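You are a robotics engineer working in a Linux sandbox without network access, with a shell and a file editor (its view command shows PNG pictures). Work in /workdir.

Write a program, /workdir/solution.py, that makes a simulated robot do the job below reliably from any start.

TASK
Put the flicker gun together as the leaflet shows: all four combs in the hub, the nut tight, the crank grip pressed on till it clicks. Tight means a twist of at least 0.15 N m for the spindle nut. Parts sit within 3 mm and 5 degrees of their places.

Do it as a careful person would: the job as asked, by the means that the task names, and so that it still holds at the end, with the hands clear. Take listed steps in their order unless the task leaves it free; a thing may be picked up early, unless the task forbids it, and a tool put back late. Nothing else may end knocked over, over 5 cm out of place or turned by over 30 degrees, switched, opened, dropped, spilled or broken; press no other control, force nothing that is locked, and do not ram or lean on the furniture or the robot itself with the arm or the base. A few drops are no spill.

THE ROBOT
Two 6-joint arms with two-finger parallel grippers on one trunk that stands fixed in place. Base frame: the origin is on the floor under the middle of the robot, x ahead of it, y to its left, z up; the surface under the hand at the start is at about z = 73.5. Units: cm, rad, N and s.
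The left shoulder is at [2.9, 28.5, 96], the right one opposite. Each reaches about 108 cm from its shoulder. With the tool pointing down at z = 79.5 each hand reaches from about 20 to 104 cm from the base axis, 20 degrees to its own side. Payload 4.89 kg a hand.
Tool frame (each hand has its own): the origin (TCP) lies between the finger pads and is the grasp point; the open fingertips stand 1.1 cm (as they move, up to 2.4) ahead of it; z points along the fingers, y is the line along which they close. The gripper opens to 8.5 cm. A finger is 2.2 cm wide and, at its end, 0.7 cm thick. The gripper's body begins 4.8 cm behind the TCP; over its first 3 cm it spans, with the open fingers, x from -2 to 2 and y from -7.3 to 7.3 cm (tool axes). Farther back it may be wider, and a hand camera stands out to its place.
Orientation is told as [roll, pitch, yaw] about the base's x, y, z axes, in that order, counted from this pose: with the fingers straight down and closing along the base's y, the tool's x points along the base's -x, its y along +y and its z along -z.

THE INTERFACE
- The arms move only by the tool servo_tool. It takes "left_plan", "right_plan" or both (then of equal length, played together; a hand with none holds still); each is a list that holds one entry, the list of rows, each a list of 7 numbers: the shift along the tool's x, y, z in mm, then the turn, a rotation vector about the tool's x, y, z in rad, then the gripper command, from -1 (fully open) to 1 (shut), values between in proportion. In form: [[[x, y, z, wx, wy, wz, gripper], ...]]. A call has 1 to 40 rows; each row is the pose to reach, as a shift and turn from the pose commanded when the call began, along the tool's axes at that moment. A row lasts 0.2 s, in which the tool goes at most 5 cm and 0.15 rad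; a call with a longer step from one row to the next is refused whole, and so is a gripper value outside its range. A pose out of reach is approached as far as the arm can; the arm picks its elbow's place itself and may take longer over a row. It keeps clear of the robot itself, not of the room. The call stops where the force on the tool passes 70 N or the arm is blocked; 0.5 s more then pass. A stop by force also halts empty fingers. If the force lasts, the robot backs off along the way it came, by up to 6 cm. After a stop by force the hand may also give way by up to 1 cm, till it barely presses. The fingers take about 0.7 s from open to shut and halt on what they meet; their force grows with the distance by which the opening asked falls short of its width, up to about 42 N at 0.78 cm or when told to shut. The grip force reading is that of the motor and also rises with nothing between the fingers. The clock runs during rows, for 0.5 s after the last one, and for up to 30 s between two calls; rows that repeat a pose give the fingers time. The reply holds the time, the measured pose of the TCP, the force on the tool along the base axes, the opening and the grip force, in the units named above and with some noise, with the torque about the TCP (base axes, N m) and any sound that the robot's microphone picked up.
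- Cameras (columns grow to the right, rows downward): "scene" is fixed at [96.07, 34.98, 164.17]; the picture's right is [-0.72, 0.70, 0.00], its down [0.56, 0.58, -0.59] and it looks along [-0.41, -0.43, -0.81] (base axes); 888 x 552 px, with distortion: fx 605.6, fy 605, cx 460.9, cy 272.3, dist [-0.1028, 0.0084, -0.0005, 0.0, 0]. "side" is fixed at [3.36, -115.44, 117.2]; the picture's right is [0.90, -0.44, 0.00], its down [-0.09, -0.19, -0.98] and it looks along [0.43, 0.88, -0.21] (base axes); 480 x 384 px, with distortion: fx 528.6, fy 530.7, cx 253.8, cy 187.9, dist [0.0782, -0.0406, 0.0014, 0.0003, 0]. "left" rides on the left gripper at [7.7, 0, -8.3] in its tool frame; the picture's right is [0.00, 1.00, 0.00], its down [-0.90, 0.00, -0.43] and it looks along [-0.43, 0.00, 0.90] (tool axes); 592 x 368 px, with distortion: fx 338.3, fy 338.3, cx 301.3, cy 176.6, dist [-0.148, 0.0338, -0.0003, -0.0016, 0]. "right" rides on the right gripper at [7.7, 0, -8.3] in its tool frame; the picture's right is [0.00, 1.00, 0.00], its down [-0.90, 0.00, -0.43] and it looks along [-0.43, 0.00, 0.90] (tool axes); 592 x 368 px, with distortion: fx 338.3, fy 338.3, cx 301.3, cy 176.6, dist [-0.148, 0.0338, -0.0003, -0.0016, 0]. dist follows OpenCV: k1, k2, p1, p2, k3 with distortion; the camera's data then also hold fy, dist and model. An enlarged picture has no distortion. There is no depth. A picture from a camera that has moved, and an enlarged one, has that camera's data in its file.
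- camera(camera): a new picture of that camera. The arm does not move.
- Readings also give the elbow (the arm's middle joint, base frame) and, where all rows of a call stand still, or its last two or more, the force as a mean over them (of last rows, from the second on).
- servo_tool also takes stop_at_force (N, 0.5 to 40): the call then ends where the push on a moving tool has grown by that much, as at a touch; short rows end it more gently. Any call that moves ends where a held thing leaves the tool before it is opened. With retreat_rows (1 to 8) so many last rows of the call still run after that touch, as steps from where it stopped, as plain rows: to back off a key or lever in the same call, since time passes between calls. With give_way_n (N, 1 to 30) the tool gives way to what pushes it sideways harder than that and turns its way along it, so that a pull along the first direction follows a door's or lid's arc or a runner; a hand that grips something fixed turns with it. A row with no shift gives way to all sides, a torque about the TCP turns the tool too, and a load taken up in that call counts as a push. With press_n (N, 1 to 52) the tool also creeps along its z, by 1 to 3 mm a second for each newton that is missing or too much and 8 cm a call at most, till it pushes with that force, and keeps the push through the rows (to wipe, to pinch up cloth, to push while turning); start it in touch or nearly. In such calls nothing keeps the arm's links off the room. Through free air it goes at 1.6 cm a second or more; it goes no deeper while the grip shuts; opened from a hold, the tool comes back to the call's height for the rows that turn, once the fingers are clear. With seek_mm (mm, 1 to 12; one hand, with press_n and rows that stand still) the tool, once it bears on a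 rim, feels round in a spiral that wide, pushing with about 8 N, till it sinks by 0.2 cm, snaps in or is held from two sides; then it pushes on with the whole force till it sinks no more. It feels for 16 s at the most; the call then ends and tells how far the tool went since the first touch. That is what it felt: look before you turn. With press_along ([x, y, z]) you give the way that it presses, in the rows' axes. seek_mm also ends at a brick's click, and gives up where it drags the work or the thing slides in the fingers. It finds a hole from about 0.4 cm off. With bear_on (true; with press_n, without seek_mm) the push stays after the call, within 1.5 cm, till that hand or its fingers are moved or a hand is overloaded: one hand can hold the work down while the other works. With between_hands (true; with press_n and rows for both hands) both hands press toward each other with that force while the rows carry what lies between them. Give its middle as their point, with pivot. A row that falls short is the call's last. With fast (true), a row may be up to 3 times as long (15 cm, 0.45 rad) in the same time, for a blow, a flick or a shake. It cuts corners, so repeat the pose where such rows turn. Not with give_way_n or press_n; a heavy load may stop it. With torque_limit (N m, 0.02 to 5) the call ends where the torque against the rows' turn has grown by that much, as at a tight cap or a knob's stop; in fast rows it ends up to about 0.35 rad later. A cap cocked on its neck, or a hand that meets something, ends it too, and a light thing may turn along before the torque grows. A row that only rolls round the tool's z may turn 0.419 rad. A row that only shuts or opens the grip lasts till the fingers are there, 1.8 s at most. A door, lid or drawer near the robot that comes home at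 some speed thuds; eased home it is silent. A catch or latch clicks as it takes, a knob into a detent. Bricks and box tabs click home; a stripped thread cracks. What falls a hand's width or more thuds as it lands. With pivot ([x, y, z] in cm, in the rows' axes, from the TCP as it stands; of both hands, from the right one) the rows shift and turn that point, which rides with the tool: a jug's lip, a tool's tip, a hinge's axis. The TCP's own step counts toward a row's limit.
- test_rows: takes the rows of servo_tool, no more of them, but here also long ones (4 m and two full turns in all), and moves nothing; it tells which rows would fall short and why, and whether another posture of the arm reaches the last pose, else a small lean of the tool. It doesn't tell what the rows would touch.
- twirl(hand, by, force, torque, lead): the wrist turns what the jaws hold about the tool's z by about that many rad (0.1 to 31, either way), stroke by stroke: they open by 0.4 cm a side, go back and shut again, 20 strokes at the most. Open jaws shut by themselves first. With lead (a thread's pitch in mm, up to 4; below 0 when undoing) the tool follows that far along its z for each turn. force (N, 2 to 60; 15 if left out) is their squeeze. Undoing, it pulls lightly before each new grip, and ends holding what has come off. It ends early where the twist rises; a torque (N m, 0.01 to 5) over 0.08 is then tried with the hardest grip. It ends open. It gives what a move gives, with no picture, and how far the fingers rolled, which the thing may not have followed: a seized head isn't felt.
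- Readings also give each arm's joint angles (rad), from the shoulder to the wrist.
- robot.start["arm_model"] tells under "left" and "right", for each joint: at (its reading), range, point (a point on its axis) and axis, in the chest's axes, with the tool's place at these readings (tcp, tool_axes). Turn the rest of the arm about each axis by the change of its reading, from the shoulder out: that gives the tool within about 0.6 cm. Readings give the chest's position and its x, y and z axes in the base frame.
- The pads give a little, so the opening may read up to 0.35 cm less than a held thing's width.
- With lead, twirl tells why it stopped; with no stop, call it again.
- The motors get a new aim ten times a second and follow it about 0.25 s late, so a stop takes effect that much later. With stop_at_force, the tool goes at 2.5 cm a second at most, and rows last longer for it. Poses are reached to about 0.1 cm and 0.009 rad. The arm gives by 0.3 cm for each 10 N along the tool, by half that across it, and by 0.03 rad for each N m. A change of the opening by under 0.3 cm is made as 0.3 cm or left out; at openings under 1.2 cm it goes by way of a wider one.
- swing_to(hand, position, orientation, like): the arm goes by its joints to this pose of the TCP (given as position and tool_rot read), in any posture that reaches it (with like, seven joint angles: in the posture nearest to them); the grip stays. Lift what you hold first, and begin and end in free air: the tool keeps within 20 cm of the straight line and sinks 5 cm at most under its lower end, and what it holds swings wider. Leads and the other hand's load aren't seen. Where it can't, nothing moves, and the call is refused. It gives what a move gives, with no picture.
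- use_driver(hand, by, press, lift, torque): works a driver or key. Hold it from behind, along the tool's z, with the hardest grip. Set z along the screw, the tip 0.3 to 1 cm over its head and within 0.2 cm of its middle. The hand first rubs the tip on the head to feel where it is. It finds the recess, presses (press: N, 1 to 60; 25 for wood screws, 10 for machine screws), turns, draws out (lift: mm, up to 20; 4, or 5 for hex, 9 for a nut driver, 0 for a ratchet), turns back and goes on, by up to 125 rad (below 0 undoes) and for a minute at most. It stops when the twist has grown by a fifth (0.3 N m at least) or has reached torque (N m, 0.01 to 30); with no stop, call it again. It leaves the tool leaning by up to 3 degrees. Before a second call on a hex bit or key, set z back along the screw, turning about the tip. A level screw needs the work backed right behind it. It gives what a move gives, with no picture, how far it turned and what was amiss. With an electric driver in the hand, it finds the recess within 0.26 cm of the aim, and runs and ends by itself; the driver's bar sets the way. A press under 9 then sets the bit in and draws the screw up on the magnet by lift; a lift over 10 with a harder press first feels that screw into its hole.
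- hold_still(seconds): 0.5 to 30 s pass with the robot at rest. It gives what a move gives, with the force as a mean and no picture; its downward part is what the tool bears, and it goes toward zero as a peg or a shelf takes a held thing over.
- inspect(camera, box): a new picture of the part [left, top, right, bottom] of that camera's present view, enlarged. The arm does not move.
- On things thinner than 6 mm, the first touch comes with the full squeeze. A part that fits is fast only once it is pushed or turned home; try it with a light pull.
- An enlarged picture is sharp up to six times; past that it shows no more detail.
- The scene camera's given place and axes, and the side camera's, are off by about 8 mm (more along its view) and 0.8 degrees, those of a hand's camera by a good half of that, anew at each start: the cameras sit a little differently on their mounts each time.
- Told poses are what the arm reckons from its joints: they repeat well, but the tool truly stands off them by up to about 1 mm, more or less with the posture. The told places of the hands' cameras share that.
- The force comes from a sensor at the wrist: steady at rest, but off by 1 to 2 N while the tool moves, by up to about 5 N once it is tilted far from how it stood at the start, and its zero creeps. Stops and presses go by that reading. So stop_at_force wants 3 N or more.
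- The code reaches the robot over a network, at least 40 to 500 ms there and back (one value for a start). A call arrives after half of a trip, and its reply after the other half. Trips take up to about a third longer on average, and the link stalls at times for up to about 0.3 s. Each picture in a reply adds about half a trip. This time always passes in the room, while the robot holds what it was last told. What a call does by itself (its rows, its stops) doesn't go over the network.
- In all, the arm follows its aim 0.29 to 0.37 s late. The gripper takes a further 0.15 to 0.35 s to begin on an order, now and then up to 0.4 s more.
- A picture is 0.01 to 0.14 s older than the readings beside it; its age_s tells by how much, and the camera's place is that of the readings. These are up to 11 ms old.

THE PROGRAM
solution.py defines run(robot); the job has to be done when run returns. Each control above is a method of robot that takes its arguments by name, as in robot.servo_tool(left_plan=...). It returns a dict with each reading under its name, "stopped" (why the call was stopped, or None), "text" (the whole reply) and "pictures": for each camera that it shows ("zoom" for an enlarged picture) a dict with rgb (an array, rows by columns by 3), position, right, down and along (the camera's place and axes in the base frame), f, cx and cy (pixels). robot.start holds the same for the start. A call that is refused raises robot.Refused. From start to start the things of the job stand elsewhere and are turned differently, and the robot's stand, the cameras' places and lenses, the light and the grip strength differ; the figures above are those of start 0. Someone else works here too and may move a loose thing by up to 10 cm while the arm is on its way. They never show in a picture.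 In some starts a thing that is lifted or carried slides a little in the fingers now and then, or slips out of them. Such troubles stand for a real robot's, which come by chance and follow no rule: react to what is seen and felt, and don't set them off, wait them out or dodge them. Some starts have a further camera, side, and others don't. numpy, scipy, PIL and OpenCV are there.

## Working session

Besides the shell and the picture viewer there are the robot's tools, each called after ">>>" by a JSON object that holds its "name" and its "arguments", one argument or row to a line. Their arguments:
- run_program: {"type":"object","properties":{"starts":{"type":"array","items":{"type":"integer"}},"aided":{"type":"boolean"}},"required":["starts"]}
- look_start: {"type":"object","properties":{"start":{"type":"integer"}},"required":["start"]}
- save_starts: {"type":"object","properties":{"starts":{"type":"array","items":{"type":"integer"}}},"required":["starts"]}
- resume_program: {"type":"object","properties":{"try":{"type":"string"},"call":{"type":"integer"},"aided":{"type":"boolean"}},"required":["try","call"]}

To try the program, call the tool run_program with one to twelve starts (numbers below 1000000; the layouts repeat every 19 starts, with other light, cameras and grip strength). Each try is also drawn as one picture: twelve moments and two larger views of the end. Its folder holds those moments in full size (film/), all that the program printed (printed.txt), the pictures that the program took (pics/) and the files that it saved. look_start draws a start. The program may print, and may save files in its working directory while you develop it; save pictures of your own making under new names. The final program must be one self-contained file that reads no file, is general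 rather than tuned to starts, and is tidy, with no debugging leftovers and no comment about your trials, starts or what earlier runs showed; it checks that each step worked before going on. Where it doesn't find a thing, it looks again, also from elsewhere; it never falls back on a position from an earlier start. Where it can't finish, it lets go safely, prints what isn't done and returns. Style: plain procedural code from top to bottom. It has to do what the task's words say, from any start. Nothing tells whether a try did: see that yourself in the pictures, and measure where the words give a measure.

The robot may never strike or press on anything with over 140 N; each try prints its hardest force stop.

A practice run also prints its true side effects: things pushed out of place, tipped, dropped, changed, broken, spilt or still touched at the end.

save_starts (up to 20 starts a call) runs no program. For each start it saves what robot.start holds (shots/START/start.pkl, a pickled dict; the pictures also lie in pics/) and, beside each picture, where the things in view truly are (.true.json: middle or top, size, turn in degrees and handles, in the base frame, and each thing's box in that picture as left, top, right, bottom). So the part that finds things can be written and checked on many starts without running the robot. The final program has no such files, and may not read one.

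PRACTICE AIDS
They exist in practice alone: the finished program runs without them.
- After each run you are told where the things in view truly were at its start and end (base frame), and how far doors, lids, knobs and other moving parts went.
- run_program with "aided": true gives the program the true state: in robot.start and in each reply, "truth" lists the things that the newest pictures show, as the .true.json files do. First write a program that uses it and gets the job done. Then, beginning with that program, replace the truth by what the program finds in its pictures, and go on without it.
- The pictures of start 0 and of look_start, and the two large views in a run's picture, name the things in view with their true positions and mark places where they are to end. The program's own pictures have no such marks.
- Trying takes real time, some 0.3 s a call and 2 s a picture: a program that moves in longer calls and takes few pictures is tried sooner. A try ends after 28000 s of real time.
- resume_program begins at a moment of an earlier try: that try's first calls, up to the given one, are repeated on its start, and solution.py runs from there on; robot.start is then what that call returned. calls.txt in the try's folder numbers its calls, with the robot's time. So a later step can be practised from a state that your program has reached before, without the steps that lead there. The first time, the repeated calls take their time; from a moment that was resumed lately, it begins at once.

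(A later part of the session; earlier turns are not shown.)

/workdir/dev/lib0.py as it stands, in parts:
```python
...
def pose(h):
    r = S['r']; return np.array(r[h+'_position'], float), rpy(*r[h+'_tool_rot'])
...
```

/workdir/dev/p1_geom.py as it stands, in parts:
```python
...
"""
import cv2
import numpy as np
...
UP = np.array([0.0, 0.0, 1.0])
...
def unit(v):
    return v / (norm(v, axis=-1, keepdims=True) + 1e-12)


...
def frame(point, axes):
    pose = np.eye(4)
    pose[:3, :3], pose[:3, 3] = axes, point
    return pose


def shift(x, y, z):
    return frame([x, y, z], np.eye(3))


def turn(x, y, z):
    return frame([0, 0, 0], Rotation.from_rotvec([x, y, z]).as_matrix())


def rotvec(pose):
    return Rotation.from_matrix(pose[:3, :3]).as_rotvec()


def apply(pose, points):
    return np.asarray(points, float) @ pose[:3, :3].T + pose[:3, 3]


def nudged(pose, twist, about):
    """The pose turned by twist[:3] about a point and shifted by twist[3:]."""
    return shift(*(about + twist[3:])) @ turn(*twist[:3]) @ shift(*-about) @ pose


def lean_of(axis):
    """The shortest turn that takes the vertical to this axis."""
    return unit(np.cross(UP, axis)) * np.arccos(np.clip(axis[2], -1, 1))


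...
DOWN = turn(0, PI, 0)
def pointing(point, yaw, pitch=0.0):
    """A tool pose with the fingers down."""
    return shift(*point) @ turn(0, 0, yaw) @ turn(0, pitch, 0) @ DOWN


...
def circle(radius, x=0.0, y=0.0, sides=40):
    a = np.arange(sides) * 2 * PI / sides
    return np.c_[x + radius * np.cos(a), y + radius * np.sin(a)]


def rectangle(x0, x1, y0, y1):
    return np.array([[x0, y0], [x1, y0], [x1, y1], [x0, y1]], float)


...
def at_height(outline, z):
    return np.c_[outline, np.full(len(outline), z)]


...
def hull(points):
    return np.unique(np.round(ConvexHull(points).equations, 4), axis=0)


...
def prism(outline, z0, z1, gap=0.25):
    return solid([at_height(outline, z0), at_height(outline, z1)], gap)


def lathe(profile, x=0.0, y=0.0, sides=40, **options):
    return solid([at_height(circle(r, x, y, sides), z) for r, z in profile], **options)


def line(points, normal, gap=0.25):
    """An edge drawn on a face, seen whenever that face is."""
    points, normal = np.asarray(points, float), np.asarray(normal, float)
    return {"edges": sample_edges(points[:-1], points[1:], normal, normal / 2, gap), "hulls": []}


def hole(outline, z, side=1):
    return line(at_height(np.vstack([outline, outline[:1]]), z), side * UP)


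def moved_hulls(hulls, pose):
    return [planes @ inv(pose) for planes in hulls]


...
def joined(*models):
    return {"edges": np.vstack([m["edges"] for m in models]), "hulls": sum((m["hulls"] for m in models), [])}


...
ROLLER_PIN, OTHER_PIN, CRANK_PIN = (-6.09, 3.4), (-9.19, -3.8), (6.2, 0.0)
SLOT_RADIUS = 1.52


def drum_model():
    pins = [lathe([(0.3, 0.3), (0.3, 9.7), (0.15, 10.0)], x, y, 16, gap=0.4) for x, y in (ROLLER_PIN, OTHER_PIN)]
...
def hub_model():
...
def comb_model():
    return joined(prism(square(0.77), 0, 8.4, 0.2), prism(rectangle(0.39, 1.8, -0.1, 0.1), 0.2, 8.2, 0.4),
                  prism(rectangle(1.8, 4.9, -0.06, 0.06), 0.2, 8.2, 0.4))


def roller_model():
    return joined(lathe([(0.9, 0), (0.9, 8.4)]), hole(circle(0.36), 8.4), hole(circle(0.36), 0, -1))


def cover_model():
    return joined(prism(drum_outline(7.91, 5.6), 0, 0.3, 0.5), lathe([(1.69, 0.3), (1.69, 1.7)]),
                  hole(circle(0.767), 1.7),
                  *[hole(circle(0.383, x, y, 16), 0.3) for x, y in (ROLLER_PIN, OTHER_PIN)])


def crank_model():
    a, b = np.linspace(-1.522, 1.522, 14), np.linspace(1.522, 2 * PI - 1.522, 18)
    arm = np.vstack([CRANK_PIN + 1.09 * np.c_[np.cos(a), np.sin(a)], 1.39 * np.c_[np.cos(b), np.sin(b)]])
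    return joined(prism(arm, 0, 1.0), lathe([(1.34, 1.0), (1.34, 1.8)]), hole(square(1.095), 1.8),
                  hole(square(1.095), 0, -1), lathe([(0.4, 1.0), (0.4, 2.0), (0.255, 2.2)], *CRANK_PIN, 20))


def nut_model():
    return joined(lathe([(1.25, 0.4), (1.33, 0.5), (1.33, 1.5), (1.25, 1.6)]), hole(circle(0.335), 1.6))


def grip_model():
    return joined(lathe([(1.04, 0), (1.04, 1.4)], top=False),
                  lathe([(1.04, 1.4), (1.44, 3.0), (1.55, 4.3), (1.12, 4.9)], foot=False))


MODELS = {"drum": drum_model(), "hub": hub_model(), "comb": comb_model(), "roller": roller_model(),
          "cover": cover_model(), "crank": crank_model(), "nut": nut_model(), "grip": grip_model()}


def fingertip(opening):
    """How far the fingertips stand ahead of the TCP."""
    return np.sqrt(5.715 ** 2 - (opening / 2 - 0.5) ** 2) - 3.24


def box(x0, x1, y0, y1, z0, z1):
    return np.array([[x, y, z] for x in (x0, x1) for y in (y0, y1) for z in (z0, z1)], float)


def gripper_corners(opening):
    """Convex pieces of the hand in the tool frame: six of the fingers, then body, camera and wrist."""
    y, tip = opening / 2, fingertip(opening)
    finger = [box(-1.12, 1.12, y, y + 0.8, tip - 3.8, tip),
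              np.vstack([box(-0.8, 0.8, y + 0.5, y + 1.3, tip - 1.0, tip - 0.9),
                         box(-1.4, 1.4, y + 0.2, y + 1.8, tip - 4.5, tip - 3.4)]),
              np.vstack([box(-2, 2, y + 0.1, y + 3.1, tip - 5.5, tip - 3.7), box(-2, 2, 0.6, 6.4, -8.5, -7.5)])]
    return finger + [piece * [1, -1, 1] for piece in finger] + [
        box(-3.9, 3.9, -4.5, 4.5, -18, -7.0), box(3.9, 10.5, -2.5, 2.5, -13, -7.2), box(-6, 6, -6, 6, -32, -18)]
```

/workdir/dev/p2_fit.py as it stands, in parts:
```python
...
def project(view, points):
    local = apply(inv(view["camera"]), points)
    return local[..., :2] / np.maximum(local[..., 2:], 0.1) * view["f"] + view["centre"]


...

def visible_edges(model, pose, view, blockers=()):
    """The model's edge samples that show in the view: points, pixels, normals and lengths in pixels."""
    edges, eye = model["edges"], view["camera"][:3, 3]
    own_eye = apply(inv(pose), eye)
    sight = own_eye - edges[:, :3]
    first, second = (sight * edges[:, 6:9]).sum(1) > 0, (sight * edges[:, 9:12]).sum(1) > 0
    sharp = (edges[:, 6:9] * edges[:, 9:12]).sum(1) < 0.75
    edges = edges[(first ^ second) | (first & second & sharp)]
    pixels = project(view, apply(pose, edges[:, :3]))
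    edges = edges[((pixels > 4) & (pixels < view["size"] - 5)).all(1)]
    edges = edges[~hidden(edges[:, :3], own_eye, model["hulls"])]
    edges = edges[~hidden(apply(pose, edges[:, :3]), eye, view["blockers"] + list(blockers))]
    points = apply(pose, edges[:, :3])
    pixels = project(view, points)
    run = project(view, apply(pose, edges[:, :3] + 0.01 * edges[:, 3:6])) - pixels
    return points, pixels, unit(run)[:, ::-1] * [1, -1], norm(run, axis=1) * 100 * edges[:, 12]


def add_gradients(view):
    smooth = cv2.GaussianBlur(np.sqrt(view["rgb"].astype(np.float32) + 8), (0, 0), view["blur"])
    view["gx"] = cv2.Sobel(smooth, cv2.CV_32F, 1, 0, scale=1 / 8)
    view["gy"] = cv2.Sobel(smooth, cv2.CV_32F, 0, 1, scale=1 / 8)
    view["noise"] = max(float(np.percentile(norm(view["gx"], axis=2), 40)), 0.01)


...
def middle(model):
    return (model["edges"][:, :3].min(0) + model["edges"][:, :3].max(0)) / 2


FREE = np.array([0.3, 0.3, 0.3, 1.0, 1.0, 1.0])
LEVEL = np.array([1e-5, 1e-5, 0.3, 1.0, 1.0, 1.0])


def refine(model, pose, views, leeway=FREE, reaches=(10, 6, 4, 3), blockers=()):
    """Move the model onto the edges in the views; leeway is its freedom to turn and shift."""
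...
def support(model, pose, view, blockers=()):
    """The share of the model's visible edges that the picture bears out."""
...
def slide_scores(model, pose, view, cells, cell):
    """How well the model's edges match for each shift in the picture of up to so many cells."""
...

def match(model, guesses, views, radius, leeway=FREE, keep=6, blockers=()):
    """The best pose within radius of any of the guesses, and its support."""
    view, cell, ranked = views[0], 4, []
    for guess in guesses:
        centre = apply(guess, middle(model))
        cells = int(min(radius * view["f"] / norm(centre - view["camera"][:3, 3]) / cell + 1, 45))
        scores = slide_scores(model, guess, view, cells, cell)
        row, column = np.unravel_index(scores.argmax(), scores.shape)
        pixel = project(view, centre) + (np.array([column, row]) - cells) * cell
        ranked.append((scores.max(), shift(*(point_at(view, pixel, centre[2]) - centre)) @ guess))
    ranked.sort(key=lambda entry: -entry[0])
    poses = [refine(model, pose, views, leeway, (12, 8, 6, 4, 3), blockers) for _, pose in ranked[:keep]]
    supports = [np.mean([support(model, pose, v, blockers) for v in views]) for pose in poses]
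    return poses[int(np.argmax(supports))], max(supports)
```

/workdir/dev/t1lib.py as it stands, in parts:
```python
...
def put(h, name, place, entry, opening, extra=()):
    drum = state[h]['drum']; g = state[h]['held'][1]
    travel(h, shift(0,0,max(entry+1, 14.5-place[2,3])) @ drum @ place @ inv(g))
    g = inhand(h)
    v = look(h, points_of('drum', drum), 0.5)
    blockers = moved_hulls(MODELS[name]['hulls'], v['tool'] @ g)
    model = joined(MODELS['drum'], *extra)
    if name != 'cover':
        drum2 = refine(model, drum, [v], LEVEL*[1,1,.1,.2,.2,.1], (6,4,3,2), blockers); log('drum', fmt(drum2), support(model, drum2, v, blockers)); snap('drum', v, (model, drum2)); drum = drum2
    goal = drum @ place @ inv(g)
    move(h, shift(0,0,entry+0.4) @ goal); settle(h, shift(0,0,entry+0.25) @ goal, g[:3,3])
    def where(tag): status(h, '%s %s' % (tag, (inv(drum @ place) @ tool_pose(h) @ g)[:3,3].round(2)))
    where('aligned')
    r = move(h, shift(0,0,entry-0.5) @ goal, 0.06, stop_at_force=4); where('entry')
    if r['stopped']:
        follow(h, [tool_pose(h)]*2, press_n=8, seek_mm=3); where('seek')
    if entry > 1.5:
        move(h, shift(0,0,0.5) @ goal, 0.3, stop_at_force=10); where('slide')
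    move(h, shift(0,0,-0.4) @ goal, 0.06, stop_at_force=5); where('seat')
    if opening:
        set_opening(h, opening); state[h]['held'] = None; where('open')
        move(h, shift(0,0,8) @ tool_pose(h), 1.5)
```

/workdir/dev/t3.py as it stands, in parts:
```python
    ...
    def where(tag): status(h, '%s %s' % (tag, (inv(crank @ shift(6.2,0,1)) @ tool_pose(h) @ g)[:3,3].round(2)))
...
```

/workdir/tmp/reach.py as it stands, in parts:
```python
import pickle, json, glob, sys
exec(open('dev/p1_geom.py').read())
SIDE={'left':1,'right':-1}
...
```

View /workdir/tmp/m.png

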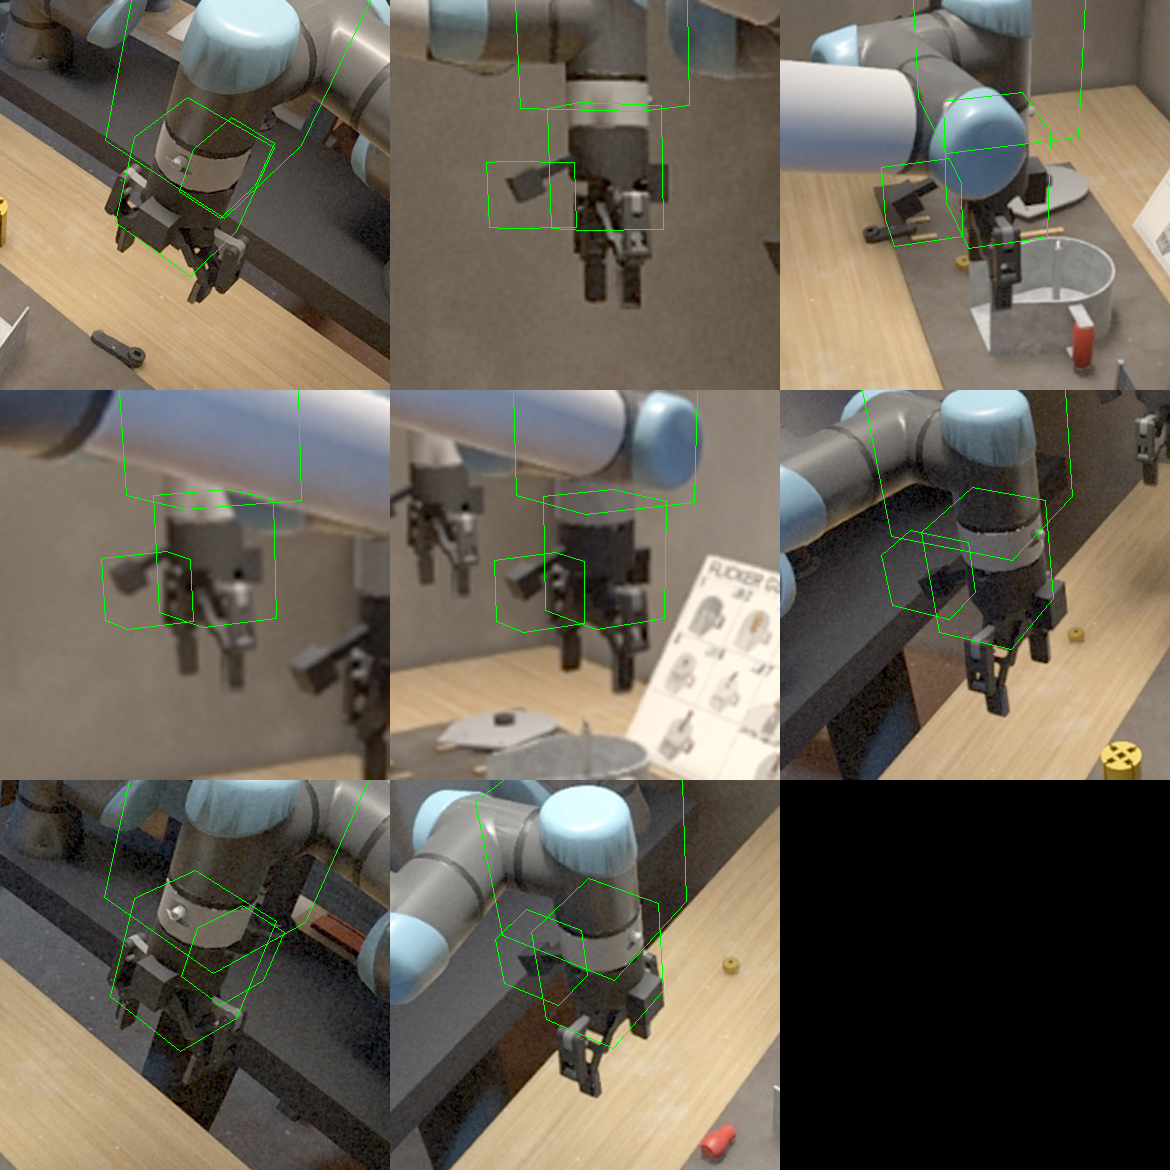

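```bash
cd /workdir/dev; mkdir -p old; cp p*.py dbg.py old/; mv t1.py t2.py t3.py t1lib.py old/
python3 - <<'E'
s=open('p1_geom.py').read()
a=s.index('def nut_model'); b=s.index('def fingertip')
s=s[:a]+'''def nut_model():
    return joined(lathe([(0.8, 0), (0.8, 0.5)], top=False), lathe([(1.31, 0.5), (1.31, 1.5), (1.22, 1.6)]),
                  hole(circle(0.333), 1.6), hole(circle(0.333), 0, -1))


def grip_model():
    return joined(lathe([(1.1, 0), (1.1, 1.4)], top=False), hole(circle(0.43), 0, -1),
                  lathe([(1.1, 1.4), (1.55, 3.0), (1.55, 4.3), (1.1, 4.9)], foot=False))


def board_model():
    """The work board with its battens and comb holders; the origin is the middle of its top."""
    battens = [prism(rectangle(x0, x1, y - 0.5, y + 0.5), 0, 0.8, 0.4)
               for x0, x1, y in ((-15, -11, 26), (-15, -11, 31.6), (-3, 9, 22), (-3, 9, 33.2))]
    cheeks = [prism(rectangle(x + dx - 0.4, x + dx + 0.4, y - 4.2, y - 1.2), 0, 2.0, 0.4)
              for x, y in HOLDERS for dx in (-0.55, 0.55)]
    return joined(line(at_height(np.vstack([BOARD_OUTLINE, BOARD_OUTLINE[0]]), 0), UP, 1.0), *battens, *cheeks)


MODELS = {"drum": drum_model(), "hub": hub_model(), "comb": comb_model(), "roller": roller_model(),
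          "cover": cover_model(), "crank": crank_model(), "nut": nut_model(), "grip": grip_model(),
          "board": board_model()}


'''+s[b:]
s=s.replace('''SLOT_RADIUS = 1.52
''','''SLOT_RADIUS = 1.52
BOARD_OUTLINE, BOARD_THICKNESS = rectangle(-18, 18, -45, 45), 0.9
HOLDERS = [(x, y) for x in (2.0, 9.5) for y in (-20.5, -32.5)]
''')
s=s.replace('''        box(-3.9, 3.9, -4.5, 4.5, -18, -7.0), box(3.9, 10.5, -2.5, 2.5, -13, -7.2), box(-6, 6, -6, 6, -32, -18)]''',
'''        box(-3.9, 3.9, -4.5, 4.5, -19, -7.0), box(3.9, 10.0, -3.2, 3.2, -13, -7.4), box(-6, -3.9, -3, 3, -13.5, -8.5)]''')
s=s.replace("six of the fingers, then body, camera and wrist.","six of the fingers, then the body and what it carries.")
s=s.replace('''def rotvec(pose):''','''def turned_about(point, x, y, z):
    return shift(*point) @ turn(x, y, z) @ shift(*-np.asarray(point))


def rotvec(pose):''')
s=s.replace("    return shift(*(about + twist[3:])) @ turn(*twist[:3]) @ shift(*-about) @ pose","    return shift(*twist[3:]) @ turned_about(about, *twist[:3]) @ pose")
open('p1_geom.py','w').write(s)

s=open('p2_fit.py').read()
a=s.index('def match(')
s=s[:a]+'''def best_support(model, poses, views):
    supports = [np.mean([support(model, pose, view) for view in views]) for pose in poses]
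    return poses[int(np.argmax(supports))], max(supports)


def match(model, guesses, views, span, leeway=FREE, keep=6):
    """The best pose near any of the guesses, and its support; span is how far to search in x, y and z."""
    cell, ranked = 6, []
    centre = np.mean([apply(guess, middle(model)) for guess in guesses], 0)
    step = max(min(cell * norm(centre - view["camera"][:3, 3]) / view["f"] for view in views), max(span) / 25)
    grid = np.stack(np.meshgrid(*[np.arange(-(s // step), s // step + 1) * step for s in span]), -1).reshape(-1, 3)
    slides = [np.clip(np.round((project(view, centre + grid) - project(view, centre)) / cell), -50, 50).astype(int)
              for view in views]
    for guess in guesses:
        scores = -0.02 * (grid ** 2).sum(1) / (max(span) + step) ** 2
        for view, slide in zip(views, slides):
            cells = np.abs(slide).max()
            scores += slide_scores(model, guess, view, cells, cell)[slide[:, 1] + cells, slide[:, 0] + cells]
        ranked.append((scores.max(), shift(*grid[scores.argmax()]) @ guess))
    ranked.sort(key=lambda entry: -entry[0])
    return best_support(model, [refine(model, pose, views, leeway, (16, 10, 6, 4, 3)) for _, pose in ranked[:keep]], views)


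'''
s=s.replace("def visible_edges(model, pose, view, blockers=()):","def visible_edges(model, pose, view):").replace('view["blockers"] + list(blockers)','view["blockers"]')
s=s.replace(", blockers=()","").replace(", blockers)",")")
s=s.replace("1.0, 1.0, 1.0])\n\n\ndef refine","1.0, 1.0, 1.0])\nTIGHT = np.array([0.002, 0.002, 0.002, 0.01, 0.01, 0.01])\n\n\ndef refine")
open('p2_fit.py','w').write(s)
E
grep -n blockers p2_fit.py
cat > p3_arm.py <<'E'
# ---------------------------------------------------------------- the arms and their cameras

SIDE = {"left": 1, "right": -1}
FULL_OPENING = 8.52
MAX_STRETCH, MAX_ROLL, MAX_TILT = 81.0, 3.0, 1.1
CAMERA_PITCH = 0.445
CAMERA = frame([7.7, 0, -8.3], np.array([[0, -np.cos(CAMERA_PITCH), -np.sin(CAMERA_PITCH)], [1, 0, 0],
                                         [0, -np.sin(CAMERA_PITCH), np.cos(CAMERA_PITCH)]]))
TABLE = 73.5
state = {}


class Trouble(Exception):
    """A step didn't work; the text says what was seen or felt."""


def call(control, **arguments):
    reply = getattr(state["robot"], control)(**arguments)
    if "left_position" in reply:
        state["reply"] = reply
    return reply


def reading(hand, name):
    return np.array(state["reply"][f"{hand}_{name}"], float)


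def tool_pose(hand):
    axes = Rotation.from_euler("xyz", reading(hand, "tool_rot")).as_matrix()
    return frame(reading(hand, "position"), axes) @ DOWN


def wrist(hand, point, direction):
    """For a TCP and the way the fingers point: the arm's stretch, the wrist's outward axis and its joints' places."""
    last = point - 24.2 * direction
    x, y, _ = np.moveaxis(last - state[hand]["shoulder"], -1, 0)
    bearing = np.arctan2(y, x) + SIDE[hand] * np.arcsin(np.minimum(13.4 / np.hypot(x, y), 1))
    across = np.stack([-np.sin(bearing), np.cos(bearing), 0 * bearing], -1)
    outward = unit(np.cross(direction, across))
    first = last - 10 * outward + SIDE[hand] * 13.4 * across
    return norm(first - state[hand]["shoulder"], axis=-1), outward, np.stack([first, last - 10 * outward, last], -2)


def wrist_roll(hand, tool):
    outward = wrist(hand, tool[..., :3, 3], tool[..., :3, 2])[1]
    return np.arctan2((outward * tool[..., :3, 1]).sum(-1), -(outward * tool[..., :3, 0]).sum(-1))


def strain(hand, tools):
    """How awkward each of these tool poses is for the arm; infinite where the arm can't take it."""
    stretch, _, joints = wrist(hand, tools[..., :3, 3], tools[..., :3, 2])
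    roll, tilt = wrist_roll(hand, tools), np.arccos(np.clip(-tools[..., 2, 2], -1, 1))
    possible = ((stretch < MAX_STRETCH) & (stretch > 18) & (np.abs(roll) < MAX_ROLL) & (tilt < MAX_TILT)
                & (joints[..., 1:, 0].min(-1) > 17) & (joints[..., 2].min(-1) > TABLE + 9))
    cost = (tilt / 0.6) ** 2 + (np.maximum(stretch - 77, 0) / 6) ** 2 + 0.2 * (roll / MAX_ROLL) ** 2
    return np.where(possible, cost, np.inf)


def posed(hand, point, lean, roll):
    """The tool pose with this lean and wrist roll, leaned outward as much more as it takes to reach the point."""
    for _ in range(120):
        direction = -turn(*lean)[:3, 2]
        stretch, outward, _ = wrist(hand, point, direction)
        if stretch < MAX_STRETCH + 0.3:
            break
        lean = lean + 0.005 * unit(np.cross(outward, UP))
    x = -outward * np.cos(roll) - np.cross(direction, outward) * np.sin(roll)
    return frame(point, np.c_[x, np.cross(direction, x), direction])


def path(hand, start, goal, step):
    """Tool poses on the line from start to goal; the wrist turns the way that stays inside its range."""
    ends = np.array([[*pose[:3, 3], *lean_of(-pose[:3, 2]), wrist_roll(hand, pose)] for pose in (start, goal)])
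    count = int(norm(goal[:3, 3] - start[:3, 3]) / step) + 1
    while True:
        poses = [posed(hand, p[:3], p[3:6], p[6]) for p in np.linspace(*ends, count + 1)[1:]]
        widest = max(norm(rotvec(inv(a) @ b)) for a, b in zip([start] + poses, poses))
        if widest < 0.135 or count > 80:
            return poses
        count = int(count * widest / 0.13) + 1


def rows_for(hand, start, poses):
    steps = [inv(start) @ pose for pose in poses]
    return [[[*map(float, 10 * s[:3, 3]), *map(float, rotvec(s)), state[hand]["grip"]] for s in steps]]


def follow(hand, poses, **options):
    """Play the poses in as many calls as they take, and give the last reply."""
    start = tool_pose(hand)
    while poses:
        turned = np.cumsum([norm(rotvec(inv(a) @ b)) for a, b in zip([start] + poses, poses)])
        count = min(int((turned < 2.9).sum()), 40)
        reply = call("servo_tool", **{hand + "_plan": rows_for(hand, start, poses[:count])}, **options)
        if reply["stopped"]:
            break
        start, poses = poses[count - 1], poses[count:]
    return reply


def move(hand, goal, step=3.5, **options):
    return follow(hand, path(hand, tool_pose(hand), goal, step), **options)


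def move_by(hand, offset, step=1.5, **options):
    return move(hand, shift(*offset) @ tool_pose(hand), step, **options)


def set_opening(hand, opening):
    grip = float(np.clip(1 - 2 * opening / FULL_OPENING, -1, 1))
    if grip != state[hand]["grip"]:
        state[hand]["grip"] = grip
        follow(hand, [tool_pose(hand)])
    return float(reading(hand, "width"))


def hand_points(hand):
    """Corners of the hand and points of what it holds, in the tool frame."""
    points = np.vstack(gripper_corners(float(reading(hand, "width"))))
    held = state[hand]["held"]
    return np.vstack([points, points_of(held["name"], held["pose"])]) if held else points


def travel(hand, goal):
    """Go to the goal with the hand and its load above everything on the table on the way."""
    start, points = tool_pose(hand), hand_points(hand)
    hang = max(pose[2, 3] - apply(pose, points)[:, 2].min() for pose in [start] + path(hand, start, goal, 10))
    poses = [start]
    for end in (start, goal):
        above = shift(0, 0, max(state["ceiling"] + hang - end[2, 3], 0)) @ end
        poses += path(hand, poses[-1], above, 3.5)
    poses += path(hand, poses[-1], goal, 2.0)
    reply = follow(hand, poses[1:] + poses[-1:])
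    miss = norm(reading(hand, "position") - goal[:3, 3])
    if reply["stopped"] or miss > 1.5:
        raise Trouble(f"the {hand} arm stopped {miss:.1f} cm short of its goal: {reply['stopped']}")


def park(hand):
    rest = posed(hand, np.array([42.0, 56 * SIDE[hand], 108]), np.zeros(3), 0)
    if norm(reading(hand, "position") - rest[:3, 3]) > 3:
        travel(hand, rest)


def use(hand):
    """Make room for this hand."""
    for other in SIDE:
        if other != hand:
            park(other)


def settle(hand, goal, point=(0, 0, 0), within=0.03):
    """Correct the pose until a point of the tool frame is at its goal sideways."""
    for _ in range(5):
        now = tool_pose(hand)
        miss = apply(goal, point) - apply(now, point)
        angle = norm(rotvec(inv(now) @ goal))
        if norm(miss[:2]) < within and abs(miss[2]) < 0.12 and angle < 0.009:
            break
        move(hand, goal if angle >= 0.009 else shift(*miss) @ now)


def look(hand, points, margin=0.0):
    """An enlarged picture that frames the points, with the margin in cm around them."""
    lens = state[hand]["lens"]
    size = np.array(lens["rgb"].shape[1::-1])
    local = apply(inv(tool_pose(hand) @ state[hand]["mount"]), np.reshape(points, (-1, 3)))
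    depth = np.maximum(local[:, 2:], 1)
    rays = np.clip(local[:, :2] / depth, -1.1, 1.1)
    r2 = (rays ** 2).sum(1, keepdims=True)
    k1, k2 = lens["dist"][:2]
    pixels = rays * (1 + k1 * r2 + k2 * r2 ** 2) * lens["f"] + [lens["cx"], lens["cy"]]
    rim = margin * lens["f"] / depth
    low, high = np.clip((pixels - rim).min(0), 0, size), np.clip((pixels + rim).max(0), 0, size)
    half = np.clip(((high - low) / size).max(), 0.2, 1) * size / 2
    centre = np.clip((low + high) / 2, half, size - half)
    box = [int(round(v)) for v in (*(centre - half), *(centre + half))]
    picture = call("inspect", camera=hand, box=box)["pictures"]["zoom"]
    axes = Rotation.from_matrix(np.array([picture["right"], picture["down"], picture["along"]]).T).as_matrix()
    tool = frame(picture["position"], axes) @ inv(CAMERA)
    view = {"rgb": picture["rgb"], "size": np.array(picture["rgb"].shape[1::-1]), "f": picture["f"],
            "centre": np.array([picture["cx"], picture["cy"]]), "tool": tool, "blur": 1.0,
            "camera": tool @ state[hand]["mount"],
            "blockers": moved_hulls(gripper_hulls(round(float(reading(hand, "width")), 1))[:6], tool)}
    add_gradients(view)
    return view


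def behind(view, things):
    """The view, with these things taken to hide what lies behind them."""
    hulls = [planes for thing in things for planes in moved_hulls(MODELS[thing["name"]]["hulls"], thing["pose"])]
    return {**view, "blockers": view["blockers"] + hulls}


def viewpoint(point, distance, yaw, slant):
    """The tool pose whose camera looks at the point from that far, slanted from the vertical."""
    tool = pointing(point, yaw, CAMERA_PITCH - slant)
    return shift(*(point - apply(tool @ CAMERA, [0, 0, distance]))) @ tool


E
cat >> p1_geom.py <<'E'
@lru_cache(None)
def gripper_hulls(opening):
    return [hull(piece) for piece in gripper_corners(opening)]


def points_of(name, pose):
    return apply(pose, MODELS[name]["edges"][::5, :3])


E
sed -i 's/^import cv2$/from functools import lru_cache\n\nimport cv2/' p1_geom.py; tail -25 p1_geom.py
```

```text
38:    edges = edges[~hidden(apply(pose, edges[:, :3]), eye, view["blockers"])]

def box(x0, x1, y0, y1, z0, z1):
    return np.array([[x, y, z] for x in (x0, x1) for y in (y0, y1) for z in (z0, z1)], float)


def gripper_corners(opening):
    """Convex pieces of the hand in the tool frame: six of the fingers, then the body and what it carries."""
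    y, tip = opening / 2, fingertip(opening)
    finger = [box(-1.12, 1.12, y, y + 0.8, tip - 3.8, tip),
              np.vstack([box(-0.8, 0.8, y + 0.5, y + 1.3, tip - 1.0, tip - 0.9),
                         box(-1.4, 1.4, y + 0.2, y + 1.8, tip - 4.5, tip - 3.4)]),
              np.vstack([box(-2, 2, y + 0.1, y + 3.1, tip - 5.5, tip - 3.7), box(-2, 2, 0.6, 6.4, -8.5, -7.5)])]
    return finger + [piece * [1, -1, 1] for piece in finger] + [
        box(-3.9, 3.9, -4.5, 4.5, -19, -7.0), box(3.9, 10.0, -3.2, 3.2, -13, -7.4), box(-6, -3.9, -3, 3, -13.5, -8.5)]


@lru_cache(None)
def gripper_hulls(opening):
    return [hull(piece) for piece in gripper_corners(opening)]


def points_of(name, pose):
    return apply(pose, MODELS[name]["edges"][::5, :3])
```

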